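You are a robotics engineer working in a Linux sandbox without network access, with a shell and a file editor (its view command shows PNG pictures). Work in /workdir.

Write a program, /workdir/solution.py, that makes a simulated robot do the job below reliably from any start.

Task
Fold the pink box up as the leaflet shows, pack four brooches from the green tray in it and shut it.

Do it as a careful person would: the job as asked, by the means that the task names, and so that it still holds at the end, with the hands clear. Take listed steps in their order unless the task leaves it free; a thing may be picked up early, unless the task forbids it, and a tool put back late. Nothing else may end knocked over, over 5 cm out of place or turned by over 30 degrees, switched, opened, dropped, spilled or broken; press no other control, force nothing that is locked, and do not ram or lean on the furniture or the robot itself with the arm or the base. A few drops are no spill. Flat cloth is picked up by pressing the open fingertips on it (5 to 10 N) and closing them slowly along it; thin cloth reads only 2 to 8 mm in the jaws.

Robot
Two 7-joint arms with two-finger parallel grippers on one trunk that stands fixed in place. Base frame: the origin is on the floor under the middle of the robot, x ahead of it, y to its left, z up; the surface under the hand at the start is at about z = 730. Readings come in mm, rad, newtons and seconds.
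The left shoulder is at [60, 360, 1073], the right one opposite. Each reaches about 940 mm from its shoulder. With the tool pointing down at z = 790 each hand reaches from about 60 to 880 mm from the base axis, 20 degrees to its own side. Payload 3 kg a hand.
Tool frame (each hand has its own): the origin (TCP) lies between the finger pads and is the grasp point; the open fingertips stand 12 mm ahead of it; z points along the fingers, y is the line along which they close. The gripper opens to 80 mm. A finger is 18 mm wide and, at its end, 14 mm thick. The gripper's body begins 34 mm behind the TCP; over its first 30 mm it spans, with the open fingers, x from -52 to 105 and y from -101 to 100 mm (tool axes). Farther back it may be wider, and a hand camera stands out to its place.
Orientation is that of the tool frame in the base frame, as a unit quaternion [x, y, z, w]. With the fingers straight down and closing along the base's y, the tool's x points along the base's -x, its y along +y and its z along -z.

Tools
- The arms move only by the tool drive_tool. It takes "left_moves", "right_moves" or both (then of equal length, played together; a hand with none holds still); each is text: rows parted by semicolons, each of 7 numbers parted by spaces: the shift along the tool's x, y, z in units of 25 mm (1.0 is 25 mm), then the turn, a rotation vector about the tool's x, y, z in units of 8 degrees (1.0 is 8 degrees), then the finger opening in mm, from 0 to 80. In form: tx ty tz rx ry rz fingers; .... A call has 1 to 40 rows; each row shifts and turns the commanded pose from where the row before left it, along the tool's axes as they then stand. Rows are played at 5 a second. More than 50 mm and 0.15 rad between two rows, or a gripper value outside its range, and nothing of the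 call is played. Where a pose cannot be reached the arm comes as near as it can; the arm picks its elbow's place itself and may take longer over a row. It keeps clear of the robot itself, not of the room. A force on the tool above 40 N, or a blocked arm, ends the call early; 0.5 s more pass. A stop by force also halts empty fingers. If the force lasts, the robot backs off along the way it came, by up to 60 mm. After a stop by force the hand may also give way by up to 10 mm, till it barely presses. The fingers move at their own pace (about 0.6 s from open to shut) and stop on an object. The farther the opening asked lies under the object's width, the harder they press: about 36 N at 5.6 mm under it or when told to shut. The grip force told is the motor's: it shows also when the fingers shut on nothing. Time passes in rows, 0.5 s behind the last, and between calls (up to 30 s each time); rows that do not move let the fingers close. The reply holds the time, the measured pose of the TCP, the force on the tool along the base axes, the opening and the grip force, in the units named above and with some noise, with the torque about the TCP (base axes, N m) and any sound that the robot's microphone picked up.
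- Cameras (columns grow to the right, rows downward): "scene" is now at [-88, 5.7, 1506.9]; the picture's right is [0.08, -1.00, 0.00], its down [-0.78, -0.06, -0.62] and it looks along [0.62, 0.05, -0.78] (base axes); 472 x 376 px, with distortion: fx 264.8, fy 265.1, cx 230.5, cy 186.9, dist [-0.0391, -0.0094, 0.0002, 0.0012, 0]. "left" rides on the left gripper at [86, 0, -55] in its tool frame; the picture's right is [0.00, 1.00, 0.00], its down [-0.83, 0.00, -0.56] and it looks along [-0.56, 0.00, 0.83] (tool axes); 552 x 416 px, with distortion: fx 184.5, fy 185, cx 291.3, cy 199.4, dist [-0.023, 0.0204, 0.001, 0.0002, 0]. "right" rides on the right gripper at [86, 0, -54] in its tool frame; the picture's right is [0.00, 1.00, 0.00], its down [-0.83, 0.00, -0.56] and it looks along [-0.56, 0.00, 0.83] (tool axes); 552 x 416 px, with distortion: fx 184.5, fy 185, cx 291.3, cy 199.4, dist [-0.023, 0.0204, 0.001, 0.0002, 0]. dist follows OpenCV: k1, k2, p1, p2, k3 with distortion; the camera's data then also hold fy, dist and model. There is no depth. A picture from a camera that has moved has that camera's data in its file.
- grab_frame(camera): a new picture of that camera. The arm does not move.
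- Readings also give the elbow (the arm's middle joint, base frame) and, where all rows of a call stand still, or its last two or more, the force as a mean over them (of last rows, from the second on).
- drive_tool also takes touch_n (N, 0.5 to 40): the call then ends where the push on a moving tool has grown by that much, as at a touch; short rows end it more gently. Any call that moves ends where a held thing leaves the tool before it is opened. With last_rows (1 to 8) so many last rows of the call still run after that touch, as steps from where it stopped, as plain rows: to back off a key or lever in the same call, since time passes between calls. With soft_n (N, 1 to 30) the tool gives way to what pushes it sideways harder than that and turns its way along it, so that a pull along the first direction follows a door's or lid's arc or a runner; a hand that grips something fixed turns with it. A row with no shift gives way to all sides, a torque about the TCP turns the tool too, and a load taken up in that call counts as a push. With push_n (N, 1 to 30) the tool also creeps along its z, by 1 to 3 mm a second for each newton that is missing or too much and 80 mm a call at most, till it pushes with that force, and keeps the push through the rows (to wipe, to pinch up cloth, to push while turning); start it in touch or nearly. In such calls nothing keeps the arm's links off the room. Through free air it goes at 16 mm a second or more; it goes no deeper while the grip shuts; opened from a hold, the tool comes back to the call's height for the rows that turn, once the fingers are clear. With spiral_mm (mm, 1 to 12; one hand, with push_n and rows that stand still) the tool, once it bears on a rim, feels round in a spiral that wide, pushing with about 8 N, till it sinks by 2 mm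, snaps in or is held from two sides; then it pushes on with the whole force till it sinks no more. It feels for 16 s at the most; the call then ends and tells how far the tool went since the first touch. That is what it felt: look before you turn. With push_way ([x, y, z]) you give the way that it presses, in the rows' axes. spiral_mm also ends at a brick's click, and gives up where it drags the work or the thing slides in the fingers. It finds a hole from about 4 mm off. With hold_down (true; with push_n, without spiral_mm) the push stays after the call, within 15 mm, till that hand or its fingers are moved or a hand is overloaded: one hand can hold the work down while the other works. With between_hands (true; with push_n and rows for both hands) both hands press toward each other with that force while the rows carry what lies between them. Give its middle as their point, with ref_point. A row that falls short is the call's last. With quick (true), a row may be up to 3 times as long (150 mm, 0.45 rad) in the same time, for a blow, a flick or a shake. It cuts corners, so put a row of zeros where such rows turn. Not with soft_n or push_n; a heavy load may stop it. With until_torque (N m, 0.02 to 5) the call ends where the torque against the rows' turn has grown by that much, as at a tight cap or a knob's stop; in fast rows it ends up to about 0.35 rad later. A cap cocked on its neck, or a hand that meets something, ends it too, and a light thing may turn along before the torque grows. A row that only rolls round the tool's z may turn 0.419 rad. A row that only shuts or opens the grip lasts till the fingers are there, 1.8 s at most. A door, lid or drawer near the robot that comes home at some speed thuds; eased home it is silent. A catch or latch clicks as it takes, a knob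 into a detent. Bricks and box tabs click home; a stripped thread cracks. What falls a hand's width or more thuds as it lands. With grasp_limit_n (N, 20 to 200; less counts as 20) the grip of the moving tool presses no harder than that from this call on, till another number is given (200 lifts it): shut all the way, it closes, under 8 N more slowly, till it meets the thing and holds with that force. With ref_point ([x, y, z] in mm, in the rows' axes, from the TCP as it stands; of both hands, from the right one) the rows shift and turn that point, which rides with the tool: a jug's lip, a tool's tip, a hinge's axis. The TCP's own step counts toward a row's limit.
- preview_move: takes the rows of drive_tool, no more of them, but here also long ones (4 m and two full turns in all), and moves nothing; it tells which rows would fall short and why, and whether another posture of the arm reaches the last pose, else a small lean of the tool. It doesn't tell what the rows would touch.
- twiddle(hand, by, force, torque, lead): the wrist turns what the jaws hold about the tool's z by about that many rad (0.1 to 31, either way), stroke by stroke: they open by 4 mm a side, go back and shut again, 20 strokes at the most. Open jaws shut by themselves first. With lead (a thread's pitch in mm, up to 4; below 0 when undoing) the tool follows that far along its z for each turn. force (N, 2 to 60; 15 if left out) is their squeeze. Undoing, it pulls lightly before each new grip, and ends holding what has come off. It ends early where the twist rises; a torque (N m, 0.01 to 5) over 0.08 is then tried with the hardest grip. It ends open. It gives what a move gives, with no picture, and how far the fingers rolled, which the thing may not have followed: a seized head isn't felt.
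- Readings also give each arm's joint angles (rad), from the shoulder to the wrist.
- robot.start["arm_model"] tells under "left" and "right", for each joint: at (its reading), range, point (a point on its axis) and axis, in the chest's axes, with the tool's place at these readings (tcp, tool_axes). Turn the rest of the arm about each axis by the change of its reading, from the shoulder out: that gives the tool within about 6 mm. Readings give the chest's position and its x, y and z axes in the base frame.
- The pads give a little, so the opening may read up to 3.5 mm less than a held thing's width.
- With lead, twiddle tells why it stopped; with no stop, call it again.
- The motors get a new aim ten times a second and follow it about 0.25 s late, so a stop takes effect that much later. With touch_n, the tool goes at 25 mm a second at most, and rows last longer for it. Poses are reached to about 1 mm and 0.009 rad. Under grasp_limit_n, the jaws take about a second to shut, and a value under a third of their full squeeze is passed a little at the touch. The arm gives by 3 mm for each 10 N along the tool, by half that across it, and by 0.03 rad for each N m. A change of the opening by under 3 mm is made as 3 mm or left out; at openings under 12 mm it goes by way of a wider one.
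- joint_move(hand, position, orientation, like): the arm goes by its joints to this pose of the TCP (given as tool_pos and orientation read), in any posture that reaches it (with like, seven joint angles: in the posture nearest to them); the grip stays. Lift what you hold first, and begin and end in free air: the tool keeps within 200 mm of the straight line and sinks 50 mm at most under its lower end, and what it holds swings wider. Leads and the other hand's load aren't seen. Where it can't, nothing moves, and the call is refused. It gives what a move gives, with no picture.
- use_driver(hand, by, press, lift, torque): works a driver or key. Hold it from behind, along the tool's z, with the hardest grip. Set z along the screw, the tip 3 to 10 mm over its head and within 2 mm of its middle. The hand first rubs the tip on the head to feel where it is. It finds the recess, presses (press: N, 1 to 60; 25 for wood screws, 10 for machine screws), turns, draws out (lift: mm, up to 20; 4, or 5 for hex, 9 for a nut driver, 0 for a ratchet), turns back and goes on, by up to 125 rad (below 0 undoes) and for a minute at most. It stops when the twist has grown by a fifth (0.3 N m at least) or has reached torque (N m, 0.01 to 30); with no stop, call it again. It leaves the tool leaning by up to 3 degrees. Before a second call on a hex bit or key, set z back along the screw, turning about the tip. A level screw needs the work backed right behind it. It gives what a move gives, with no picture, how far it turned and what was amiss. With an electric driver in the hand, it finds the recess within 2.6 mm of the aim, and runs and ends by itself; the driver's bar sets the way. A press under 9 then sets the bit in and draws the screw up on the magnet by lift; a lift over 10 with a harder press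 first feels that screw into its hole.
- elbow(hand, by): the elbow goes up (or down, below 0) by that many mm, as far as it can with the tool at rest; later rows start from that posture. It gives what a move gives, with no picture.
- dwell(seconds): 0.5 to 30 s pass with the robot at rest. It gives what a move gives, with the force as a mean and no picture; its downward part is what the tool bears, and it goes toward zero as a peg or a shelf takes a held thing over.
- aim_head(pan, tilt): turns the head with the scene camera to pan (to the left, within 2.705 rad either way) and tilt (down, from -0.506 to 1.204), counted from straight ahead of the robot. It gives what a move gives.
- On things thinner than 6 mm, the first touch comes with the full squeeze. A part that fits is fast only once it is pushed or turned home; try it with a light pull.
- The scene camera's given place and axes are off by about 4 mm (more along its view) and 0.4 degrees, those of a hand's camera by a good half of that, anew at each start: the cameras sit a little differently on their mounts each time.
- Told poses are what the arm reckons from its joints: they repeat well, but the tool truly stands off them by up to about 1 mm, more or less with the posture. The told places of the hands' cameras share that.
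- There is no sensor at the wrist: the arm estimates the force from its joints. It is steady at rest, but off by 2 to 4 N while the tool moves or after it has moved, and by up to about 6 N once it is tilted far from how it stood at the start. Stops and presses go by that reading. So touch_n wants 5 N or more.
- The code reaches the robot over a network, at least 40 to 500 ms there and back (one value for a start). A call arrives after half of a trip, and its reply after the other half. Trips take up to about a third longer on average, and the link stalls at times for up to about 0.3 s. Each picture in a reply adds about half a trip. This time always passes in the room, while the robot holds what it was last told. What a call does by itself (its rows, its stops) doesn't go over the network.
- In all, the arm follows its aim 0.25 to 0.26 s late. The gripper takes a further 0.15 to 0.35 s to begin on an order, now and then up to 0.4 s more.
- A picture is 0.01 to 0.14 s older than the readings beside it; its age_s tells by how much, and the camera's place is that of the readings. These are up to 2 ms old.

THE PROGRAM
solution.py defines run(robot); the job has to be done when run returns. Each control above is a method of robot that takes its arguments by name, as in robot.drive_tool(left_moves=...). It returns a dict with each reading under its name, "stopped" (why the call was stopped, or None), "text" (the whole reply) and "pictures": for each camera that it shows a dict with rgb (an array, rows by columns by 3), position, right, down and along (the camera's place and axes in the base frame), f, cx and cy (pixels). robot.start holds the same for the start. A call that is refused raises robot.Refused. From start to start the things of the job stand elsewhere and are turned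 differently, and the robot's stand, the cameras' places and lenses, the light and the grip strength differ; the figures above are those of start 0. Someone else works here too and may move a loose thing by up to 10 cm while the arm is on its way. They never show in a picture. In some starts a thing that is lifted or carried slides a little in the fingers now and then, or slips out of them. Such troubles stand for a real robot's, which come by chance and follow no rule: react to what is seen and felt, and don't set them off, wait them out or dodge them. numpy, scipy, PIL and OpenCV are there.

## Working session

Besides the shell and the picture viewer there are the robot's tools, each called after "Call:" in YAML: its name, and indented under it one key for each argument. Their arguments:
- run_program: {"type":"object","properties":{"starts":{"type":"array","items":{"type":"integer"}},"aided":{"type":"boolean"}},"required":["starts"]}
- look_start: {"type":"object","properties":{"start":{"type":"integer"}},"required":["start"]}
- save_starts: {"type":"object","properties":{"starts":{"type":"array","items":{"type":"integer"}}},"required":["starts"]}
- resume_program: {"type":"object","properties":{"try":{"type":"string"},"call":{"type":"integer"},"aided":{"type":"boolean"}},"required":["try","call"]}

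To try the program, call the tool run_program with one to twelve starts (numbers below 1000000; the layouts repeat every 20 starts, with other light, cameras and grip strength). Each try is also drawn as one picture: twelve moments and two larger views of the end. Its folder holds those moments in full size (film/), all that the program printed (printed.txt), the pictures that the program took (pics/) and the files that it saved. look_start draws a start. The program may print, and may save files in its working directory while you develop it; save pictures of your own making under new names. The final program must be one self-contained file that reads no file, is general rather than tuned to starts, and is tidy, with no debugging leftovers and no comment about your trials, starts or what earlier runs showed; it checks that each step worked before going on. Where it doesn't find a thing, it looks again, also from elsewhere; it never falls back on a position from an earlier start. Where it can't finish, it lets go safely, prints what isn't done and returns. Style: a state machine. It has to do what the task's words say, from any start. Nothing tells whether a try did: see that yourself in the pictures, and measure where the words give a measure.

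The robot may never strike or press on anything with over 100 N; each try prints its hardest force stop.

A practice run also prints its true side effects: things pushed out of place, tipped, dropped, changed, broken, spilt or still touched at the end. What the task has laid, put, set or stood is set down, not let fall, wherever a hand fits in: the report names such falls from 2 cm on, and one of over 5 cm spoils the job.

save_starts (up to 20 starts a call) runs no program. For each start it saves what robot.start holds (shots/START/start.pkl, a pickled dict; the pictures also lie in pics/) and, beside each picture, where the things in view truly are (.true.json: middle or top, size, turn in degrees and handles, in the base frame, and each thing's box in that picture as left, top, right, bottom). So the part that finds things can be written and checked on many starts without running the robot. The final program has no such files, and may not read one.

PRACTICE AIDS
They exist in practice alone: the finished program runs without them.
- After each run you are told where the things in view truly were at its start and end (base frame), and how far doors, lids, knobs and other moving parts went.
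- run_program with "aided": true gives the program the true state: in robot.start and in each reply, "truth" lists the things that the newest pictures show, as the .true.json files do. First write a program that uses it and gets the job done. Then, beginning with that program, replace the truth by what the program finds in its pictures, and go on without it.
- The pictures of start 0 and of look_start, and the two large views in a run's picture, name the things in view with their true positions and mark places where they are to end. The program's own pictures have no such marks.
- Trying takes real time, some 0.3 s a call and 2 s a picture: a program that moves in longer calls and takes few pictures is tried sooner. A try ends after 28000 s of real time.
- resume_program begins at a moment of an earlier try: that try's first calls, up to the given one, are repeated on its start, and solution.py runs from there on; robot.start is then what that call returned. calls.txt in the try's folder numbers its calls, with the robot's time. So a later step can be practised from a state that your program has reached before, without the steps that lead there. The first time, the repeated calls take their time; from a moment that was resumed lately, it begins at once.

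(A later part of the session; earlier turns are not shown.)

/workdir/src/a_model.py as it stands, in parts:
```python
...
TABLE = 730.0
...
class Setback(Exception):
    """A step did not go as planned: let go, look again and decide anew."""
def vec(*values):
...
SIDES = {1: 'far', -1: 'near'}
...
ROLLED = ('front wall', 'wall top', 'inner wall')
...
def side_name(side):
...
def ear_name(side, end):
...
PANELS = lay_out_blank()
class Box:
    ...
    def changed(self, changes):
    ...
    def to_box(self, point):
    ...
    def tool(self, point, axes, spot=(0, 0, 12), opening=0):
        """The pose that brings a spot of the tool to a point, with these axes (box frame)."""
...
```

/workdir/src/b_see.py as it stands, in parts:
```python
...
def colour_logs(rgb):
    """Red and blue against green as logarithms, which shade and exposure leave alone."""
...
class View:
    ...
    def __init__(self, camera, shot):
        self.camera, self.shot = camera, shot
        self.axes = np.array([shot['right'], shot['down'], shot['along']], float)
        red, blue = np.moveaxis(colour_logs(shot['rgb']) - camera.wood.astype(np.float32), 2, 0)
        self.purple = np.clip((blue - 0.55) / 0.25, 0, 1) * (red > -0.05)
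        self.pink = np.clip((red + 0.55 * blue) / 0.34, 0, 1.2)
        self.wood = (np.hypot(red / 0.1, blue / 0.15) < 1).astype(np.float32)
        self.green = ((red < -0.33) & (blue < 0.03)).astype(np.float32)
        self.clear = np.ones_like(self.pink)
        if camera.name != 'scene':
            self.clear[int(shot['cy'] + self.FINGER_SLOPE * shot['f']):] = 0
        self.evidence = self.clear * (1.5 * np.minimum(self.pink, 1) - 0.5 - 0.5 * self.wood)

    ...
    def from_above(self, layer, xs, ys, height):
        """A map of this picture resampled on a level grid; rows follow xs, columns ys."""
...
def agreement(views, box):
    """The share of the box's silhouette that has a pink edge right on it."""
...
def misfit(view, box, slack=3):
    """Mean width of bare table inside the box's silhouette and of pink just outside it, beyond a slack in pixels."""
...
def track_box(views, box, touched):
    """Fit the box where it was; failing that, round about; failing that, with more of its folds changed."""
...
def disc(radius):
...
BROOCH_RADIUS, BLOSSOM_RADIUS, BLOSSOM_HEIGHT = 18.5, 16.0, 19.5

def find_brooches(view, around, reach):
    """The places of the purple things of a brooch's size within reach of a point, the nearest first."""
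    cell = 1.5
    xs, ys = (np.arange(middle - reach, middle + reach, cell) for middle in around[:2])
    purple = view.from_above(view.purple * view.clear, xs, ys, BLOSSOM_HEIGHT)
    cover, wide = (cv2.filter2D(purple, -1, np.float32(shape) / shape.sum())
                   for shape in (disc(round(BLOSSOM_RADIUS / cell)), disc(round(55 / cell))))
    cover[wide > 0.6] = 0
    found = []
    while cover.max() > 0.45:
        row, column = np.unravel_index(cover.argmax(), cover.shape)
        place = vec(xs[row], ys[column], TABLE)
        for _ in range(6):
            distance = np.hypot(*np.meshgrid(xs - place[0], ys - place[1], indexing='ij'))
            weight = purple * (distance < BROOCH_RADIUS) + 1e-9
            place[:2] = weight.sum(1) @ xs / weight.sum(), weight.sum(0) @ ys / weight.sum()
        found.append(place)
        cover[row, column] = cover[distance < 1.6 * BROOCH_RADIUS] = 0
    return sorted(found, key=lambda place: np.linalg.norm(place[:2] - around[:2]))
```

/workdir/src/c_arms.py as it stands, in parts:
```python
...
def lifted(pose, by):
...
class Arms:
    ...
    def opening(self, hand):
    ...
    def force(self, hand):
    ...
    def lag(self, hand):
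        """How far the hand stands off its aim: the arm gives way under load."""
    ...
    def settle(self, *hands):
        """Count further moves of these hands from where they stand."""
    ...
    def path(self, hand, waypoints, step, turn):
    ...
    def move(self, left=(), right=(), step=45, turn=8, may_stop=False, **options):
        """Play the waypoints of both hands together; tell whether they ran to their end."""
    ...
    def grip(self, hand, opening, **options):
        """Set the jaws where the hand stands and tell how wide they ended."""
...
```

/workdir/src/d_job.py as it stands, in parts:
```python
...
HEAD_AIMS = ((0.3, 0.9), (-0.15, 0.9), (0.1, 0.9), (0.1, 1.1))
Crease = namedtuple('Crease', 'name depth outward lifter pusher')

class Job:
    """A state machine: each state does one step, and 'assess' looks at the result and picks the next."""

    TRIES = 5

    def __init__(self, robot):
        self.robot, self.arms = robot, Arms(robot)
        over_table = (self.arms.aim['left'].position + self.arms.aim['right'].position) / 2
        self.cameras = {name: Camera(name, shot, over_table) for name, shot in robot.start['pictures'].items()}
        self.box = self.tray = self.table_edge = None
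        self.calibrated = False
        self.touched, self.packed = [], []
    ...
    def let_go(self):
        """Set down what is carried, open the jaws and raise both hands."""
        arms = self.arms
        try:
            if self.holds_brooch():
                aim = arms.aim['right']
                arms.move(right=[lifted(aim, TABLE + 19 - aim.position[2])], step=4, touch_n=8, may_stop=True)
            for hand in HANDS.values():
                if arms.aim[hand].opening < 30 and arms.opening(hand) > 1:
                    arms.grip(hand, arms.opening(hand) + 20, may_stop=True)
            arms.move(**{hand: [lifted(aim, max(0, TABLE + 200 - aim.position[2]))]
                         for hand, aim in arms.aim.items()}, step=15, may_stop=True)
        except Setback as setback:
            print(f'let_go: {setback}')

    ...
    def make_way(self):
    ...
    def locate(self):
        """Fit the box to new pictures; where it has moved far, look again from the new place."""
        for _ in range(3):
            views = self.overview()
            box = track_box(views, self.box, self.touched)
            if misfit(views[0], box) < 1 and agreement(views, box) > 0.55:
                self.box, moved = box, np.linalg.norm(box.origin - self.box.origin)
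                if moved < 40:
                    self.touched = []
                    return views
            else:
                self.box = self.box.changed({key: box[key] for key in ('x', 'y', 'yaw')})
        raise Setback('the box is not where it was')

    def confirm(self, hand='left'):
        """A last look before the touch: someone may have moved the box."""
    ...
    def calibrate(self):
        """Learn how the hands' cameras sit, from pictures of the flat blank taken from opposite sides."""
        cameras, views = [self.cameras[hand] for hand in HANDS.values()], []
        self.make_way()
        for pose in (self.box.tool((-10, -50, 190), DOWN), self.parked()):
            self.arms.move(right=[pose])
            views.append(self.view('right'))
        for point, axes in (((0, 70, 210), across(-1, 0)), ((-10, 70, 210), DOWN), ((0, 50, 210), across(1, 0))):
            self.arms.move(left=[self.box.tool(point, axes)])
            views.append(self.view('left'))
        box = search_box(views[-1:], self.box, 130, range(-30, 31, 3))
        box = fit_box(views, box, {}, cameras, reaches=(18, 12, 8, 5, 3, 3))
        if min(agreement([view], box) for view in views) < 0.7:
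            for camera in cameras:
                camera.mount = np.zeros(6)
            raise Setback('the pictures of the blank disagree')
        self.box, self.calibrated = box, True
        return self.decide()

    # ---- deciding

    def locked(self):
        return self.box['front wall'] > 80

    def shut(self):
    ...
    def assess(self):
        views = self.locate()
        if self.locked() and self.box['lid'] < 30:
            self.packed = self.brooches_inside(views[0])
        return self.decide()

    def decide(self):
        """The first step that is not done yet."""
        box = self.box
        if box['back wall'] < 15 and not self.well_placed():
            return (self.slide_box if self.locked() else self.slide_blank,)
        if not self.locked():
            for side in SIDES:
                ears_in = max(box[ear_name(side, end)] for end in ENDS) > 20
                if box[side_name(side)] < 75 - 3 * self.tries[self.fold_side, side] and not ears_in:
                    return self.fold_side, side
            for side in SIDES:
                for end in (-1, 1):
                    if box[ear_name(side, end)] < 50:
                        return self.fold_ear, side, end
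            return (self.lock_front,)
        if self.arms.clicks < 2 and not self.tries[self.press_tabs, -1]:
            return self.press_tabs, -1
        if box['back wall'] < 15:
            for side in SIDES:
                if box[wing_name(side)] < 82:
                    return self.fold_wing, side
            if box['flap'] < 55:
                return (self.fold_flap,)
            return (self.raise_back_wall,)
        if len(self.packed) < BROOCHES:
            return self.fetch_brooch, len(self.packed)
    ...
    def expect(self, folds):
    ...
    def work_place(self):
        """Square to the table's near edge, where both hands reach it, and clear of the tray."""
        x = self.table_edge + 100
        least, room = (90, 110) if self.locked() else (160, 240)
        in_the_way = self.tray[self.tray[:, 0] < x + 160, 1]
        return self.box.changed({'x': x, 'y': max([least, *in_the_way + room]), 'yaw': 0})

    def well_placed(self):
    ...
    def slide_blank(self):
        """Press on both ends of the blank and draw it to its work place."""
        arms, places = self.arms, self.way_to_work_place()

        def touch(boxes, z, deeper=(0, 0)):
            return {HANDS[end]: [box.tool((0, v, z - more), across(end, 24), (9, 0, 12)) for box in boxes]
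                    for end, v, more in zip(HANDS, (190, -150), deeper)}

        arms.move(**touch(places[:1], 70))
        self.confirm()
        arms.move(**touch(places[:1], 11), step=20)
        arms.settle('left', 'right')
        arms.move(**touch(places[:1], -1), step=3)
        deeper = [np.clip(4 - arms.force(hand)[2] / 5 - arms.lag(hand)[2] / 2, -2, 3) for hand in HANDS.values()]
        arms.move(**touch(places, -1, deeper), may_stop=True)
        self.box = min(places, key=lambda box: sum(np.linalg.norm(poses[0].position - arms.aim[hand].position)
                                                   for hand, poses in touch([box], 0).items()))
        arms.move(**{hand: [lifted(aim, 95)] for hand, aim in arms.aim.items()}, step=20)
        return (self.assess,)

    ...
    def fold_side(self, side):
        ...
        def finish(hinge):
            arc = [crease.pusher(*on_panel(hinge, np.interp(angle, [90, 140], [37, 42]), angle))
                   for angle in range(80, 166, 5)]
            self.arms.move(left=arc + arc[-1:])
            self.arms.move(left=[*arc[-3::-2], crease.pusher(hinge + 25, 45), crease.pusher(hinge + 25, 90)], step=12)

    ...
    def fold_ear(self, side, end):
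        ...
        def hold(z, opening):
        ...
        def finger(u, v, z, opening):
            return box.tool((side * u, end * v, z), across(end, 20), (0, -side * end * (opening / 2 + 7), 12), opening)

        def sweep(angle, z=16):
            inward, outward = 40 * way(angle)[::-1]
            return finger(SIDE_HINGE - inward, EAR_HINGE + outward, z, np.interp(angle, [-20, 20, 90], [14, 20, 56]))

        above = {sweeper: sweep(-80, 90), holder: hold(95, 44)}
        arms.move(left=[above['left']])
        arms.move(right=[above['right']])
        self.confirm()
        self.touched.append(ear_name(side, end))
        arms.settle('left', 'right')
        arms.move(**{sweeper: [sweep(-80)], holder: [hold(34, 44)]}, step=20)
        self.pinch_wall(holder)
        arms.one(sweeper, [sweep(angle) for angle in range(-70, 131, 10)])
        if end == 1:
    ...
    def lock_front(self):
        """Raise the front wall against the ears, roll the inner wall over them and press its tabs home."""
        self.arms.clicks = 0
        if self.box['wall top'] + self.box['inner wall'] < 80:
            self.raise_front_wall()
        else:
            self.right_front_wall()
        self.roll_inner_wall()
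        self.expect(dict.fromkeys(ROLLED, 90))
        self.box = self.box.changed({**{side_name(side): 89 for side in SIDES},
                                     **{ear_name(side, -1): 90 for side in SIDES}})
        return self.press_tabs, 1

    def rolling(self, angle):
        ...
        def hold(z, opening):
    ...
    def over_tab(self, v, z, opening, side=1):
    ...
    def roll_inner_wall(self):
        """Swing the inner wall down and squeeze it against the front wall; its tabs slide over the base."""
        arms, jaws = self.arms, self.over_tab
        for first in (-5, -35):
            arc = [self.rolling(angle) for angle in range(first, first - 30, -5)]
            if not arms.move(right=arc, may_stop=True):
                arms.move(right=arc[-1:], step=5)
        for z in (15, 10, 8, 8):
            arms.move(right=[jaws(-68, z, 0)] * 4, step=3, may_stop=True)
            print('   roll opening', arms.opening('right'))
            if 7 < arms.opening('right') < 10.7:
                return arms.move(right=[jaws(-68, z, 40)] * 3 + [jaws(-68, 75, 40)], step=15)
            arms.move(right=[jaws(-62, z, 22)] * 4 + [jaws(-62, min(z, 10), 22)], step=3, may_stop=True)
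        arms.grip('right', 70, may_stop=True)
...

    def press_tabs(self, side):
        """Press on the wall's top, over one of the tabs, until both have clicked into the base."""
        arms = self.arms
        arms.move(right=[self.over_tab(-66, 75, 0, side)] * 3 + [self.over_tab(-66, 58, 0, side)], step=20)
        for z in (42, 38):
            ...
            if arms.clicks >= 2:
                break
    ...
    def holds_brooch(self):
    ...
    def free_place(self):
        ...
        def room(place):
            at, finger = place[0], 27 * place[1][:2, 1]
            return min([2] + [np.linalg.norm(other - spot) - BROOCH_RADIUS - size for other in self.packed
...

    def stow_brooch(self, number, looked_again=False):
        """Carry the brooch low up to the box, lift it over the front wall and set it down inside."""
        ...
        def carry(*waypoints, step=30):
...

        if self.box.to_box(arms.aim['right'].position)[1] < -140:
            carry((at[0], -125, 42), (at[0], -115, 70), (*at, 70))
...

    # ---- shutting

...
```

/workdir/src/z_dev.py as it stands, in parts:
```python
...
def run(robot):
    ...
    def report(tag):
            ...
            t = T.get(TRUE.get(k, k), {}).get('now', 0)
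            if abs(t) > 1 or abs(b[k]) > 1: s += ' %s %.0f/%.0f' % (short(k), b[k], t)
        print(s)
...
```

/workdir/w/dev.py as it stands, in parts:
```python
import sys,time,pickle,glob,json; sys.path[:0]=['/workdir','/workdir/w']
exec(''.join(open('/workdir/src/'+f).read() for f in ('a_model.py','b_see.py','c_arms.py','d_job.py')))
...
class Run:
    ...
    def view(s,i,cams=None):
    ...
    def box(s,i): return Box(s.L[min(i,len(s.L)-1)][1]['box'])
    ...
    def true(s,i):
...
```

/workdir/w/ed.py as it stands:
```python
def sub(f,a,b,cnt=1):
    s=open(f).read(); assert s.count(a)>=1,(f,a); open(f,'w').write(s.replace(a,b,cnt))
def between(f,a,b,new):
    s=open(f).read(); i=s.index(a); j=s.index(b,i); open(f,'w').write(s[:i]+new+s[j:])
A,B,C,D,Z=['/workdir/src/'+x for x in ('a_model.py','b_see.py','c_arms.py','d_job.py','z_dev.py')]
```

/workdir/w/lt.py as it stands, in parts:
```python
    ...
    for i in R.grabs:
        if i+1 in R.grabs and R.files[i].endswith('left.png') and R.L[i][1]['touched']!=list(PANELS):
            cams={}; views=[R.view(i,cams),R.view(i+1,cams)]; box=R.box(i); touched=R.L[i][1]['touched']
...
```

```bash
cd /workdir; cat > /tmp/e3.py <<'E'
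import sys; sys.path.insert(0,'/workdir/w')
from ed import *
# highlights
sub(B,'''        red, blue = np.moveaxis(colour_logs(shot['rgb']) - camera.wood.astype(np.float32), 2, 0)
''','''        logs, self.light = colour_logs(shot['rgb']), cv2.GaussianBlur(shot['rgb'].astype(np.float32), (0, 0), 0.6)
        red, blue = np.moveaxis(logs - camera.wood.astype(np.float32), 2, 0)
        paleness = np.clip((self.light[..., 0] - 205) / 40, 0, 0.9)  # a highlight washes the colour out
''')
sub(B,'''np.clip((red + 0.55 * blue) / 0.34, 0, 1.2)''','''np.clip((red + 0.55 * blue + paleness * (logs[..., 0] + 0.55 * logs[..., 1])) / 0.34, 0, 1.2)''')
s=open(B).read(); i=s.index('def find_brooches')
open(B,'w').write(s[:i]+'''def find_brooches(view, around, reach):
    """The brooches within reach of a point, the nearest first: purple blossoms, or dark green backs rimmed with it."""
    cell = 1.5
    xs, ys = (np.arange(middle - reach, middle + reach, cell) for middle in around[:2])
    purple, green, light = (view.from_above(layer * view.clear, xs, ys, BLOSSOM_HEIGHT)
                            for layer in (view.purple, view.green, view.green * view.light[..., 1]))

    def mean(layer, radius):
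        shape = np.float32(disc(round(radius / cell)))
        return cv2.filter2D(layer, -1, shape / shape.sum())

    purple[mean(purple, 55) > 0.6] = 0
    backs = green * ((mean(green, 40) < 0.3) | (light * mean(green, 40) < 0.7 * mean(light, 40)))
    found = []
    for with_backs in (0, 1):
        for _ in range(8):
            body = purple + with_backs * backs
            cover = mean(body, BLOSSOM_RADIUS) * (mean(purple, BROOCH_RADIUS + 4) > 0.03)
            if cover.max() < 0.45:
                break
            row, column = np.unravel_index(cover.argmax(), cover.shape)
            place = vec(xs[row], ys[column], TABLE)
            for _ in range(6):
                distance = np.hypot(*np.meshgrid(xs - place[0], ys - place[1], indexing='ij'))
                weight = body * (distance < BROOCH_RADIUS) + 1e-9
                place[:2] = weight.sum(1) @ xs / weight.sum(), weight.sum(0) @ ys / weight.sum()
            found.append(place)
            purple[distance < BROOCH_RADIUS + 5] = backs[distance < BROOCH_RADIUS + 5] = 0
    return sorted(found, key=lambda place: np.linalg.norm(place[:2] - around[:2]))


''')
sub(C,"by=150","by=400")
# locked box
sub(D,'''        return self.box['front wall'] > 80
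''','''        return self.box['front wall'] > 70
''')
sub(D,'''        views = self.locate()
        if self.locked() and self.box['lid'] < 30:
''','''        views = self.locate()
        if self.locked():
            self.box = self.box.changed(LOCKED)
        if self.locked() and self.box['lid'] < 30:
''')
sub(D,'''        self.expect(dict.fromkeys(ROLLED, 90))
        self.box = self.box.changed({**{side_name(side): 89 for side in SIDES},
                                     **{ear_name(side, -1): 90 for side in SIDES}})
        return self.press_tabs, 1
''','''        self.expect({name: angle for name, angle in LOCKED.items() if 'ear' not in name})
        return (self.assess,)
''')
sub(D,'''Crease = namedtuple''','''LOCKED = dict.fromkeys([*ROLLED, *map(side_name, SIDES), *(ear_name(side, -1) for side in SIDES)], 89.5)
Crease = namedtuple''')
between(D,'''        for z in (15, 10, 8, 8):''','''    def press_tabs''','''        for z in (15, 10, 8, 8, 8):
            arms.move(right=[jaws(-68, z, 0)] * 4, step=3, may_stop=True)
            print('   roll opening', arms.opening('right'))
            if 7 < arms.opening('right') < 10.7:
                break
            arms.move(right=[jaws(-62, z, 22)] * 4 + [jaws(-62, min(z, 10), 22)], step=3, may_stop=True)
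        else:
            arms.grip('right', 70, may_stop=True)
            raise Setback('the inner wall did not come upright')
        arms.move(right=[jaws(-67, z, 12.5)] * 3, may_stop=True)
        for z in (8, 6, 4, 2, 0, -2):
            arms.move(right=[jaws(-67, z, 12.5)], step=2, may_stop=True)
            if arms.clicks >= 2:
                break
        arms.move(right=[jaws(-67, 8, 12.5)] + [jaws(-67, 8, 40)] * 3 + [jaws(-67, 75, 40)], step=15)

''')
sub(D,'''        if self.arms.clicks < 2 and not self.tries[self.press_tabs, -1]:
            return self.press_tabs, -1
''','''        for side in SIDES:
            if self.arms.clicks < 2 and not self.tries[self.press_tabs, side]:
                return self.press_tabs, side
''')
sub(D,'''        arms.move(right=[self.over_tab(-66, 75, 0, side)] * 3 +''','''        self.make_way()
        self.touched += ROLLED
        arms.move(right=[self.over_tab(-66, 110, 0, side), self.over_tab(-66, 75, 0, side)])
        arms.move(right=[self.over_tab(-66, 75, 0, side)] +''')
# work place, slide
sub(D,'''        x = self.table_edge + 100
        least, room = (90, 110) if self.locked() else (160, 240)
        in_the_way = self.tray[self.tray[:, 0] < x + 160, 1]
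        return self.box.changed({'x': x, 'y': max([least, *in_the_way + room]), 'yaw': 0})
''','''        least_x, least_y, room = (430, 90, 110) if self.locked() else (452, 160, 240)
        x = max(least_x, self.table_edge + 100)
        in_the_way = self.tray[self.tray[:, 0] < x + 160, 1]
        return self.box.changed({'x': x, 'y': max([least_y, *in_the_way + room]), 'yaw': 0})
''')
sub(D,'''np.clip(4 - arms.force(hand)[2] / 5 - arms.lag(hand)[2] / 2, -2, 3)''','''np.clip(2.5 - arms.lag(hand)[2], -3, 2)''')
sub(D,"TRIES = 5","TRIES = 7")
sub(D,"arms.move(left=[above['left']])","arms.move(left=[above['left']], may_stop=True)")
sub(D,'''            self.arms.move(left=arc + arc[-1:])
''','''            self.arms.move(left=arc + arc[-2:-7:-1] + arc[-5:] + arc[-1:] * 3)
''')
# brooches
sub(D,'''        box = self.box
        if box['back wall'] < 15 and not''','''        box = self.box
        if self.holds_brooch():
            return self.stow_brooch, len(self.packed)
        if box['back wall'] < 15 and not''')
between(D,'''        if self.box.to_box(arms.aim['right'].position)[1] < -140:''','''    # ---- shutting''','''        self.make_way()
        if self.box.to_box(arms.aim['right'].position)[1] < -140:
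            carry((20, -125, 42), (20, -115, 76), (*at, 76))
        else:
            arms.move(right=[lifted(arms.aim['right'], 34)], step=15)
            carry((*at, 76))
        if misfit(self.view('right'), self.box, 12) > 1 and self.tries[self.stow_brooch, number] % 2:
            return (self.assess,)
        arms.settle('right')
        carry((*at, 30), step=15)
        arms.move(right=[self.box.tool((*at, 9.5), axes)], step=4, touch_n=8, may_stop=True)
        self.release_brooch()
        arms.move(right=[lifted(arms.aim['right'], 70)], step=20)
        return (self.assess,)

    def release_brooch(self):
        """Open wider than the brooch's back, which is broader than the blossom that the jaws hold."""
        self.arms.grip('right', max(2 * BROOCH_RADIUS, self.arms.opening('right')) + 10, may_stop=True)

''')
sub(D,"def stow_brooch(self, number, looked_again=False):","def stow_brooch(self, number):")
sub(D,"at, finger = place[0], 27 * place[1][:2, 1]","at, finger = place[0], 30 * place[1][:2, 1]")
sub(D,'''                arms.move(right=[lifted(aim, TABLE + 19 - aim.position[2])], step=4, touch_n=8, may_stop=True)
''','''                arms.move(right=[lifted(aim, TABLE + 19 - aim.position[2])], step=4, touch_n=8, may_stop=True)
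                self.release_brooch()
''')
E
python3 /tmp/e3.py; cd w; cat > reg.py <<'E'
# regression of the perception on recorded overviews
from dev import *
sh=lambda k:''.join(w[0] for w in k.split()) if ' ' in k else k
for r in sys.argv[1:]:
    R=Run(r)
    for i in R.grabs:
        if i+1 in R.grabs and R.files[i].endswith('left.png'):
            cams={}; views=[R.view(i,cams),R.view(i+1,cams)]; box=R.box(i); touched=R.L[i][1]['touched']; T=R.true(i)
            if box['front wall']>70 and 'front wall' not in touched: box=box.changed(LOCKED)
            b=track_box(views,box,touched)
            print(r,i+1,'a%.2f'%agreement(views,b),'lock a%.2f'%agreement(views,b.changed(LOCKED)) if b['front wall']>70 else '',T.to_box(b.origin)[:2],' '.join('%s %.0f/%.0f'%(sh(k),b[k],T[k]) for k in PANELS if k in touched or b[k]!=box[k]), len([p for p in find_brooches(views[0],b.origin,110) if max(abs(b.to_box(p)[:2]))<70]),flush=True)
E
python3 reg.py 059_start17 059_start14 | cut -c1-130; python3 - <<'E'
from dev import *
R=Run('059_start1')
for n in (341,343,387,405,406,408,409,411,412,414):
    if n-1 in R.files:
        v=R.view(n-1); print(n,R.files[n-1][-9:],np.round([p[:2] for p in find_brooches(v,vec(520,-40),300)]).tolist())
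E
```

```text
059_start17 21 a0.92  [ 0.1 -2.2]  0
059_start17 45 a0.88  [ 0.3 -2.5] fs 77/76 fbe -10/-11 ffe -14/-11 0
059_start17 58 a0.88  [-0.1 -2.4] fs 83/81 fbe -18/-18 ffe -22/-18 0
059_start17 84 a0.78  [ 0.3 -1.8] ns 78/76 nbe -15/-16 nfe -16/-16 0
059_start17 96 a0.77  [ 0.7 -2.1] ffe 83/74 0
059_start17 110 a0.80  [ 0.4 -2.1] fbe 90/91 0
059_start17 122 a0.76  [ 1.  -1.3] nfe 82/74 0
059_start17 136 a0.80  [ 0.3 -2. ] nbe 89/90 0
059_start17 161 a0.61  [0.9 0.5] fw 51/51 wt 50/50 iw 52/57 0
059_start17 178 a0.92 lock a0.91 [ 0.5 -0.3] fw 83/89 wt 78/88 iw 15/92 0
059_start17 190 a0.86 lock a0.86 [ 1.4 -0. ]  0
059_start17 214 a0.86 lock a0.86 [ 0.6 -0.6] fw 89/88 0
059_start17 239 a0.90 lock a0.90 [0.3 0.4] nw 90/88 0
059_start17 264 a0.92 lock a0.92 [0.7 0.2] flap 71/70 0
059_start17 279 a0.89 lock a0.89 [ 0.7 -0.6] bw 35/90 lid -1/0 0
059_start17 298 a0.79 lock a0.79 [ 1.  -0.8]  1
059_start17 317 a0.76 lock a0.76 [ 1.4 -0.4]  2
059_start17 332 a0.84 lock a0.84 [ 0.8 -0.6]  2
059_start17 343 a0.86 lock a0.86 [ 1.2 -0.2]  3
059_start17 362 a0.82 lock a0.82 [1.1 0.2]  4
059_start17 380 a0.92 lock a0.92 [0.2 0.3] bw 89/88 lid 89/95 0
059_start14 21 a0.94  [-0.8 -2.9]  0
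059_start14 31 a0.93  [-0.5 -2.2]  0
059_start14 55 a0.93  [-0.8 -2.7] fs 74/76 fbe -12/-12 ffe -12/-12 0
059_start14 81 a0.97  [-0.3 -2.6] ns 78/76 nbe -16/-16 nfe -17/-16 0
059_start14 93 a0.92  [-0.3 -2. ] ffe 82/74 0
059_start14 107 a0.91  [-0.1 -3.1] fbe 90/91 0
059_start14 119 a0.90  [ 0.2 -2.6] nfe 80/74 0
059_start14 133 a0.92  [ 0.4 -2. ] nbe 89/90 0
059_start14 159 a0.90 lock a0.85 [-0.4 -0.5] fw 82/89 wt 80/87 iw 80/92 0
059_start14 171 a0.85 lock a0.85 [ 0.3 -0.1]  0
059_start14 195 a0.85 lock a0.85 [0.7 0.1] fw 89/89 0
059_start14 220 a0.90 lock a0.90 [-0.1  0.1] nw 88/88 0
059_start14 244 a0.89 lock a0.89 [0.5 0.2] flap 72/70 0
059_start14 259 a0.89 lock a0.89 [-0.9  0.1] bw 37/90 lid -3/0 0
059_start14 278 a0.90 lock a0.90 [-0.1 -0.3]  1
059_start14 297 a0.88 lock a0.88 [-0.6 -0.3]  2
059_start14 312 a0.91 lock a0.91 [-0.4 -0.1]  2
059_start14 323 a0.87 lock a0.87 [-0.7 -0.4]  3
059_start14 342 a0.89 lock a0.89 [-0.6  0. ]  4
059_start14 360 a0.91 lock a0.91 [-0.2 -0. ] bw 88/88 lid 89/94 0
341 right.png [[598.0, -113.0], [663.0, -31.0], [671.0, -105.0]]
343 right.png [[598.0, -113.0], [656.0, -32.0], [656.0, -106.0]]
387 right.png [[452.0, -18.0], [435.0, 95.0], [434.0, 149.0]]
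405 right.png []
406 scene.png [[431.0, 96.0], [433.0, 151.0]]
408 right.png [[398.0, -48.0], [435.0, 93.0], [435.0, 147.0]]
409 scene.png [[431.0, 94.0], [433.0, 151.0]]
411 right.png [[393.0, -47.0], [434.0, 95.0], [433.0, 149.0]]
412 scene.png [[431.0, 96.0], [432.0, 151.0]]
414 right.png []
```

```bash
cd /workdir; ls; ls runs | tail -12; wc -l src/*.py; cat mk.sh
```

```text
__pycache__
lib0.py
lib1.py
main.py
mk.sh
pics
runs
shots
solution.py
src
start0
steps.py
tools.py
w
054_start5
055_start5
056_start5
057_start5
058_start1
058_start13
058_start14
058_start17
059_start1
059_start13
059_start14
059_start17
  143 src/a_model.py
  290 src/b_see.py
   97 src/c_arms.py
  713 src/d_job.py
   62 src/z_dev.py
 1305 total
#!/bin/bash
# mk.sh [final] | mk.sh dev STOP [run call]
cd /workdir
cat src/a_model.py src/b_see.py src/c_arms.py src/d_job.py > solution.py
if [ "$1" = dev ]; then cat src/z_dev.py >> solution.py; python3 w/resume.py "$2" $3 $4 >> solution.py; fi
python3 -m py_compile solution.py
```

```bash
cd /workdir; cat src/a_model.py src/b_see.py
```

```text
"""Fold the pink box, pack four brooches from the green tray in it and shut it.

Lengths are in mm and angles in degrees.  The box frame lies on the table under
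the middle of the box's base: v points toward the lid and u to the far side.
"""
from collections import Counter, namedtuple

import cv2
import numpy as np
from scipy.spatial.transform import Rotation

TABLE = 730.0
DOWN = np.diag([-1.0, 1.0, -1.0])
Pose = namedtuple('Pose', 'position axes opening')


class Setback(Exception):
    """A step did not go as planned: let go, look again and decide anew."""


def vec(*values):
    return np.array(values, float)


def way(angle):
    return vec(np.cos(np.radians(angle)), np.sin(np.radians(angle)))


def turn_about(axis, angle):
    return cv2.Rodrigues(np.radians(angle) * np.asarray(axis, float))[0]


def along(end, lean):
    """Tool axes with the jaws closing along v, the wrist leaning to that end of the box."""
    return turn_about((1, 0, 0), -end * lean) @ DOWN


def across(end, lean):
    """Tool axes with the jaws closing along u, wrist and camera toward that end of the box."""
    return turn_about((1, 0, 0), -end * lean) @ turn_about((0, 0, 1), -90 * end) @ DOWN


# ------------------------------------------------------------------ the box

CARD = 3.0
SIDE_HINGE, SIDE_HEIGHT = 81.5, 48.2
EAR_HINGE = 68.0
WALL_HINGE, WALL_HEIGHT = 71.5, 49.0
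TAB = 42.0
LID_LENGTH = 133.5
WING_HINGE, WING_DEPTH = 76.7, 39.0
FLAP_HINGE, FLAP_DEPTH = 254.0, 39.5
SIDES = {1: 'far', -1: 'near'}
ENDS = {1: 'back', -1: 'front'}
ROLLED = ('front wall', 'wall top', 'inner wall')
Panel = namedtuple('Panel', 'parent hinge outward rim')


def side_name(side):
    return f'{SIDES[side]} side'


def wing_name(side):
    return f'{SIDES[side]} wing'


def ear_name(side, end):
    return f'{SIDES[side]} {ENDS[end]} ear'


def lay_out_blank():
    """The panels of the flat blank, each with its hinge and points round its rim."""
    panels = {}

    def add(name, parent, hinge, outward, corners):
        corners = np.array(corners, float)
        rim = [np.linspace(a, b, max(1, round(np.linalg.norm(b - a) / 6)), endpoint=False)
               for a, b in zip(corners, np.roll(corners, -1, 0))]
        panels[name] = Panel(parent, vec(*hinge, CARD / 2), vec(*outward, 0), np.vstack(rim))

    def add_strip(name, parent, v0, v1, u0, u1):
        add(name, parent, (0, v0), (0, np.sign(v1 - v0)), [(-u0, v0), (u0, v0), (u1, v1), (-u1, v1)])

    add_strip('base', None, -WALL_HINGE, WALL_HINGE, SIDE_HINGE, SIDE_HINGE)
    add_strip('front wall', 'base', -WALL_HINGE, -120.5, 80.5, 80.5)
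    add_strip('wall top', 'front wall', -120.5, -127.5, 78, 78)
    tabbed = [(78, -127.5), (75.5, -173), (62, -173), (60, -176), (28, -176), (26, -173)]
    add('inner wall', 'wall top', (0, -127.5), (0, -1), tabbed + [(-u, v) for u, v in tabbed[::-1]])
    add_strip('back wall', 'base', WALL_HINGE, 120.5, 80.5, 80.5)
    add_strip('lid', 'back wall', 120.5, FLAP_HINGE, WING_HINGE, WING_HINGE)
    add_strip('flap', 'lid', FLAP_HINGE, FLAP_HINGE + FLAP_DEPTH, 71, 60.5)
    for side in SIDES:
        wall = [(81.5, -68), (129.7, -68), (129.7, 68), (81.5, 68)]
        wing = [(76.7, 126.5), (86, 129.5), (100, 143), (109, 157), (116, 173.5), (116, 231), (76.7, 247)]
        ear = [(83.5, 68), (127.8, 68), (127.8, 106), (118, 126.5), (83.5, 126.5)]
        add(side_name(side), 'base', (side * SIDE_HINGE, 0), (side, 0), wall * vec(side, 1))
        add(wing_name(side), 'lid', (side * WING_HINGE, 0), (side, 0), wing * vec(side, 1))
        for end in ENDS:
            add(ear_name(side, end), side_name(side), (0, end * EAR_HINGE), (0, end), ear * vec(side, end))
    return panels


PANELS = lay_out_blank()


class Box:
    """Where the box lies ('x', 'y', 'yaw') and how far each of its panels is folded."""

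    def __init__(self, state):
        self.state = {**dict.fromkeys(PANELS, 0.0), **state}
        self.origin = vec(self['x'], self['y'], TABLE)
        self.axes = turn_about((0, 0, 1), self['yaw'])

    def __getitem__(self, key):
        return self.state[key]

    def changed(self, changes):
        return Box({**self.state, **changes})

    def to_base(self, point):
        return self.origin + self.axes @ np.asarray(point, float)

    def to_box(self, point):
        return (point - self.origin) @ self.axes

    def tool(self, point, axes, spot=(0, 0, 12), opening=0):
        """The pose that brings a spot of the tool to a point, with these axes (box frame)."""
        axes = self.axes @ axes
        return Pose(self.to_base(point) - axes @ vec(*spot), axes, opening)

    def faces(self, eye):
        """The rim of each panel's face that is turned to the eye, in the base frame."""
        frames, faces = {None: (self.axes, self.origin)}, []
        for name, panel in PANELS.items():
            axes, origin = frames[panel.parent]
            fold = turn_about((panel.outward[1], -panel.outward[0], 0), self[name])
            axes, origin = axes @ fold, origin + axes @ (panel.hinge - fold @ panel.hinge)
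            frames[name] = axes, origin
            depth = CARD if (eye - origin) @ axes[:, 2] > CARD / 2 else 0
            faces.append(panel.rim @ axes[:, :2].T + origin + depth * axes[:, 2])
        return faces


# --------------------------------------------------------------- perception

def colour_logs(rgb):
    """Red and blue against green as logarithms, which shade and exposure leave alone."""
    logs = np.log(cv2.GaussianBlur(rgb.astype(np.float32), (0, 0), 0.6) + 4)
    return np.dstack([logs[..., 0] - logs[..., 1], logs[..., 2] - logs[..., 1]])


class Camera:
    """What is learnt of a camera: the table's colour in it, and how it sits on its mount."""

    def __init__(self, name, shot, over_table):
        self.name, self.mount, self.wood = name, np.zeros(6), vec(0.21, -0.31)
        grid = over_table[0] + np.arange(-100, 150, 4), over_table[1] + np.arange(-400, 400, 4)
        view = View(self, shot)
        logs = view.from_above(colour_logs(shot['rgb']), *grid, 0)[view.from_above(view.clear, *grid, 0) > 0.9]
        for radius in (0.2, 0.15, 0.1, 0.06, 0.06):
            near = np.linalg.norm(logs - self.wood, axis=1) < radius
            if near.any():
                self.wood = np.median(logs[near], axis=0)


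class View:
    """One picture, as maps of how pink, wooden, purple and green each pixel is."""

    FINGER_SLOPE = 0.245

    def __init__(self, camera, shot):
        self.camera, self.shot = camera, shot
        self.axes = np.array([shot['right'], shot['down'], shot['along']], float)
        logs, self.light = colour_logs(shot['rgb']), cv2.GaussianBlur(shot['rgb'].astype(np.float32), (0, 0), 0.6)
        red, blue = np.moveaxis(logs - camera.wood.astype(np.float32), 2, 0)
        paleness = np.clip((self.light[..., 0] - 205) / 40, 0, 0.9)  # a highlight washes the colour out
        self.purple = np.clip((blue - 0.55) / 0.25, 0, 1) * (red > -0.05)
        self.pink = np.clip((red + 0.55 * blue + paleness * (logs[..., 0] + 0.55 * logs[..., 1])) / 0.34, 0, 1.2)
        self.wood = (np.hypot(red / 0.1, blue / 0.15) < 1).astype(np.float32)
        self.green = ((red < -0.33) & (blue < 0.03)).astype(np.float32)
        self.clear = np.ones_like(self.pink)
        if camera.name != 'scene':
            self.clear[int(shot['cy'] + self.FINGER_SLOPE * shot['f']):] = 0
        self.evidence = self.clear * (1.5 * np.minimum(self.pink, 1) - 0.5 - 0.5 * self.wood)

    def placed(self, mount=None):
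        mount = self.camera.mount if mount is None else mount
        return self.shot['position'] + mount[:3] @ self.axes, turn_about(mount[3:], 1) @ self.axes

    @property
    def eye(self):
        return self.placed()[0]

    def project(self, points, mount=None):
        eye, axes = self.placed(mount)
        local = (points - eye) @ axes.T
        x, y = np.moveaxis(local[..., :2] / np.maximum(local[..., 2:], 5), -1, 0)
        k1, k2, p1, p2, k3 = self.shot['dist']
        r2 = np.minimum(x * x + y * y, 4)
        gain = 1 + r2 * (k1 + r2 * (k2 + r2 * k3))
        x, y = (x * gain + 2 * p1 * x * y + p2 * (r2 + 2 * x * x),
                y * gain + 2 * p2 * x * y + p1 * (r2 + 2 * y * y))
        return np.stack([self.shot['f'] * x + self.shot['cx'], self.shot['fy'] * y + self.shot['cy']], -1)

    def from_above(self, layer, xs, ys, height):
        """A map of this picture resampled on a level grid; rows follow xs, columns ys."""
        x, y = np.meshgrid(xs, ys, indexing='ij')
        return sample(layer, self.project(np.dstack([x, y, np.full(x.shape, TABLE + height)])))

    def near(self, box):
        """The pixels that look at the table round the box."""
        rows, columns = np.indices(self.pink.shape)
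        rays = np.dstack([(columns - self.shot['cx']) / self.shot['f'], (rows - self.shot['cy']) / self.shot['fy'],
                          np.ones(rows.shape)]) @ self.axes
        u, v, _ = np.moveaxis(box.to_box(self.eye + rays * (TABLE - self.eye[2]) / np.minimum(rays[..., 2:], -1e-3)), 2, 0)
        return (np.abs(u) < 180) & (np.abs(v - 60) < 300)

    def silhouette(self, box):
        return paint(self.pink.shape, [self.project(face) for face in box.faces(self.eye)])


def sample(layer, pixels):
    pixels = pixels.astype(np.float32)
    return cv2.remap(layer, pixels[..., 0], pixels[..., 1], cv2.INTER_LINEAR)


def paint(shape, polygons):
    mask = np.zeros(shape, np.uint8)
    for polygon in polygons:
        cv2.fillPoly(mask, [np.round(np.clip(polygon, -1e4, 1e4) * 16).astype(np.int32)], 1, shift=4)
    return mask.astype(np.float32)


def support(views, box):
    return sum(float((view.silhouette(box) * view.evidence).sum()) for view in views)


def search_box(views, box, reach, turns, unsure=()):
    """Slide and turn the box over the table until its panels, but for the unsure ones, cover the most pink."""
    cell, half = 4.0, 90
    span = np.arange(-half - reach // cell, half + reach // cell + 1) * cell
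    maps = [view.from_above(view.evidence, box['x'] + span, box['y'] + span, CARD) for view in views]
    found = []
    for turn in turns:
        turned, scores = box.changed({'yaw': box['yaw'] + turn}), 0
        for view, evidence in zip(views, maps):
            eye = view.eye
            shadows = [eye + (face - eye) * (TABLE + CARD - eye[2]) / np.minimum(face[:, 2:] - eye[2], -1)
                       for name, face in zip(PANELS, turned.faces(eye)) if name not in unsure]
            shape = paint((2 * half + 1,) * 2, [(s - box.origin)[:, 1::-1] / cell + half for s in shadows])
            scores = scores + cv2.matchTemplate(evidence, shape, cv2.TM_CCORR)
        _, score, _, (column, row) = cv2.minMaxLoc(scores)
        found.append((score, {'x': box['x'] + span[row + half], 'y': box['y'] + span[column + half],
                              'yaw': turned['yaw']}))
    return box.changed(max(found, key=lambda item: item[0])[1])


def scan_folds(views, box, names):
    """Try each of these folds through its whole range; where the views can't tell, keep it."""
    for name in names:
        if name == ROLLED[0]:
            trials = [dict(zip(ROLLED, angle * vec(*shares))) for angle in range(0, 91, 10)
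                      for shares in ((1, 1, 1), (1, 1, 0.2), (1, 0.3, 0.2))]
        elif name not in ROLLED:
            trials = [{name: angle} for angle in range(-50 if 'ear' in name else 0, 111, 5)]
        else:
            continue
        box = max(map(box.changed, [{}, *trials]),
                  key=lambda trial: support(views, trial) - 0.7 * abs(trial[name] - box[name]))
    return box


def rim_pixels(view, box, mount=None):
    """The middle of each piece of rim in the picture, and its outward normal."""
    middles, normals = [], []
    for face in box.faces(view.eye):
        start = view.project(face, mount)
        end = np.roll(start, -1, 0)
        sense = np.sign(np.sum(start[:, 0] * end[:, 1] - start[:, 1] * end[:, 0]))
        middles.append((start + end) / 2)
        normals.append(sense * (end - start)[:, ::-1] * (1, -1))
    normals = np.vstack(normals)
    return np.vstack(middles), normals / (np.linalg.norm(normals, axis=1, keepdims=True) + 1e-9)


def match_edges(view, box, reach):
    """For the rim pieces on the silhouette: index, normal, and the pink edge's place and offset."""
    middles, normals = rim_pixels(view, box)
    probes = middles[:, None] + normals[:, None] * vec(-3, 2.5, 5)[:, None]
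    covered, clear = sample(view.silhouette(box), probes), sample(view.clear, probes)
    index = np.flatnonzero((covered[:, 0] > 0.9) & (covered[:, 1:].max(1) < 0.1) & (clear.min(1) > 0.9))
    middles, normals = middles[index], normals[index]
    if not len(index):
        return index, normals, np.zeros(0), np.zeros(0)
    steps = np.arange(-reach - 3, reach + 3.1, 0.5, dtype=np.float32)
    lines = middles[:, None] + normals[:, None] * steps[:, None]
    kernel = np.float32([[1, 2, 2, 1, 0, -1, -2, -2, -1]]) / 6
    drop = cv2.filter2D(sample(view.pink, lines), -1, kernel) * (sample(view.clear, lines) > 0.9)
    best = 5 + np.argmax((drop * (1 - 0.3 * (steps / reach) ** 2))[:, 5:-5], axis=1)
    before, peak, after = (drop[np.arange(len(index)), best + k] for k in (-1, 0, 1))
    offsets = steps[best] + np.clip(0.25 * (after - before) / (2 * peak - before - after + 1e-6), -0.5, 0.5)
    offsets[peak < 0.3] = 100
    return index, normals, np.sum(middles * normals, 1) + offsets, offsets


def fit_box(views, box, folds, cameras=(), reaches=(12, 8, 5, 3, 3)):
    """Fit the box's place, its folds (name: leeway) and these cameras' mounts to the pink edges."""
    keys = ['x', 'y', 'yaw', *folds]
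    spread = vec(20, 20, 5, *folds.values(), *[2, 2, 2, 0.3, 0.3, 0.3] * len(cameras))
    prior = vec(*[box[key] for key in keys], *np.zeros(6 * len(cameras)))

    def unpack(values):
        return box.changed(dict(zip(keys, values))), dict(zip(cameras, values[len(keys):].reshape(-1, 6)))

    def errors(values, matches):
        trial, mounts = unpack(values)
        return np.concatenate([np.sum(rim_pixels(view, trial, mounts.get(view.camera))[0][index] * normals, 1) - edge
                               for view, (index, normals, edge, _) in zip(views, matches)])

    values = prior.copy()
    for reach in (*reaches, None):
        fitted, mounts = unpack(values)
        for camera, mount in mounts.items():
            camera.mount = mount
        if reach is None:
            return fitted
        matches = [match_edges(view, fitted, reach) for view in views]
        error = errors(values, matches)
        slopes = np.stack([(errors(values + 0.01 * nudge, matches) - error) / 0.01 for nudge in np.diag(spread)], 1)
        step = np.zeros(len(values))
        for scale in (reach, reach / 2, reach / 4):
            weighted = slopes.T / (1 + ((error + slopes @ step) / scale) ** 2) ** 2
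            step = np.linalg.solve(weighted @ slopes + np.eye(len(step)), (prior - values) / spread - weighted @ error)
        values = values + step * spread


def agreement(views, box):
    """The share of the box's silhouette that has a pink edge right on it."""
    offsets = np.concatenate([match_edges(view, box, 3)[3] for view in views])
    return np.sum(np.abs(offsets) < 1.5) / max(len(offsets), 20)


def misfit(view, box, slack=3):
    """Mean width of bare table inside the box's silhouette and of pink just outside it, beyond a slack in pixels."""
    shape = view.silhouette(box)
    core, near, far = cv2.erode(shape, disc(slack)), cv2.dilate(shape, disc(slack)), cv2.dilate(shape, disc(slack + 12))
    wrong = core * view.wood + (far - near) * (view.pink > 0.7) * (view.purple < 0.5) * view.near(box)
    return (wrong * view.clear).sum() / max(((near - core) * view.clear).sum() / (2 * slack), 100)


def fit_folds(views, box, unsure):
    """Fit the box's place and the unsure folds; the others stay as they are known."""
    leeway = {name: 10 if name in unsure else 1.5 for name in PANELS if name in unsure or abs(box[name]) > 3}
    fitted = fit_box(views, box, dict.fromkeys(leeway, 1), reaches=(12, 6))
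    fitted = fit_box(views, scan_folds(views, fitted, unsure), leeway, reaches=(8, 5, 3, 3))
    return fitted.changed({name: box[name] for name in PANELS if name not in unsure})


def track_box(views, box, touched):
    """Fit the box where it was; failing that, round about; failing that, with more of its folds changed."""
    def quality(fit):
        return agreement(views, fit) - 0.1 * misfit(views[0], fit)

    best = fit_folds(views, box, touched)
    for unsure in (touched, ()):
        if quality(best) < 0.75:
            moved = search_box(views, box, 130, range(-30, 31, 3), unsure)
            best = max(best, fit_folds(views, moved, touched), key=quality)
    if quality(best) < 0.75:
        off = [name for name in PANELS if PANELS[name].parent
               and support(views, scan_folds(views, best, [name])) > support(views, best) + 300]
        off += ROLLED if ROLLED[0] in off else ()
        best = max(best, fit_folds(views, best, [name for name in PANELS if name in off + touched]), key=quality)
    return best


def disc(radius):
    return cv2.getStructuringElement(cv2.MORPH_ELLIPSE, (2 * radius + 1,) * 2)


def find_table_edge(view):
    """The x at which the table top begins."""
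    xs, ys = np.arange(150, 900, 2), np.arange(-200, 500, 4)
    top = np.uint8(view.from_above(np.maximum(view.wood, view.pink), xs, ys, 0) > 0.5)
    return float(np.median(xs[cv2.erode(top, np.ones((30, 1), np.uint8), anchor=(0, 0)).argmax(0)]))


def find_tray(view):
    """The points (x, y) that the green tray covers; none where it is not in sight."""
    xs, ys = np.arange(250, 1000, 4), np.arange(-700, 700, 4)
    green = np.uint8(view.from_above(view.green, xs, ys, 7) > 0.5)
    green = cv2.morphologyEx(cv2.morphologyEx(green, cv2.MORPH_OPEN, disc(1)), cv2.MORPH_CLOSE, disc(6))
    count, labels, stats, _ = cv2.connectedComponentsWithStats(green)
    if count < 2 or stats[1:, cv2.CC_STAT_AREA].max() < 300:
        return np.zeros((0, 2))
    rows, columns = np.nonzero(labels == 1 + stats[1:, cv2.CC_STAT_AREA].argmax())
    return np.stack([xs[rows], ys[columns]], 1).astype(float)


BROOCH_RADIUS, BLOSSOM_RADIUS, BLOSSOM_HEIGHT = 18.5, 16.0, 19.5


def find_brooches(view, around, reach):
    """The brooches within reach of a point, the nearest first: purple blossoms, or dark green backs rimmed with it."""
    cell = 1.5
    xs, ys = (np.arange(middle - reach, middle + reach, cell) for middle in around[:2])
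    purple, green, light = (view.from_above(layer * view.clear, xs, ys, BLOSSOM_HEIGHT)
                            for layer in (view.purple, view.green, view.green * view.light[..., 1]))

    def mean(layer, radius):
        shape = np.float32(disc(round(radius / cell)))
        return cv2.filter2D(layer, -1, shape / shape.sum())

    purple[mean(purple, 55) > 0.6] = 0
    backs = green * ((mean(green, 40) < 0.3) | (light * mean(green, 40) < 0.7 * mean(light, 40)))
    found = []
    for with_backs in (0, 1):
        for _ in range(8):
            body = purple + with_backs * backs
            cover = mean(body, BLOSSOM_RADIUS) * (mean(purple, BROOCH_RADIUS + 4) > 0.03)
            if cover.max() < 0.45:
                break
            row, column = np.unravel_index(cover.argmax(), cover.shape)
            place = vec(xs[row], ys[column], TABLE)
            for _ in range(6):
                distance = np.hypot(*np.meshgrid(xs - place[0], ys - place[1], indexing='ij'))
                weight = body * (distance < BROOCH_RADIUS) + 1e-9
                place[:2] = weight.sum(1) @ xs / weight.sum(), weight.sum(0) @ ys / weight.sum()
            found.append(place)
            purple[distance < BROOCH_RADIUS + 5] = backs[distance < BROOCH_RADIUS + 5] = 0
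    return sorted(found, key=lambda place: np.linalg.norm(place[:2] - around[:2]))
```

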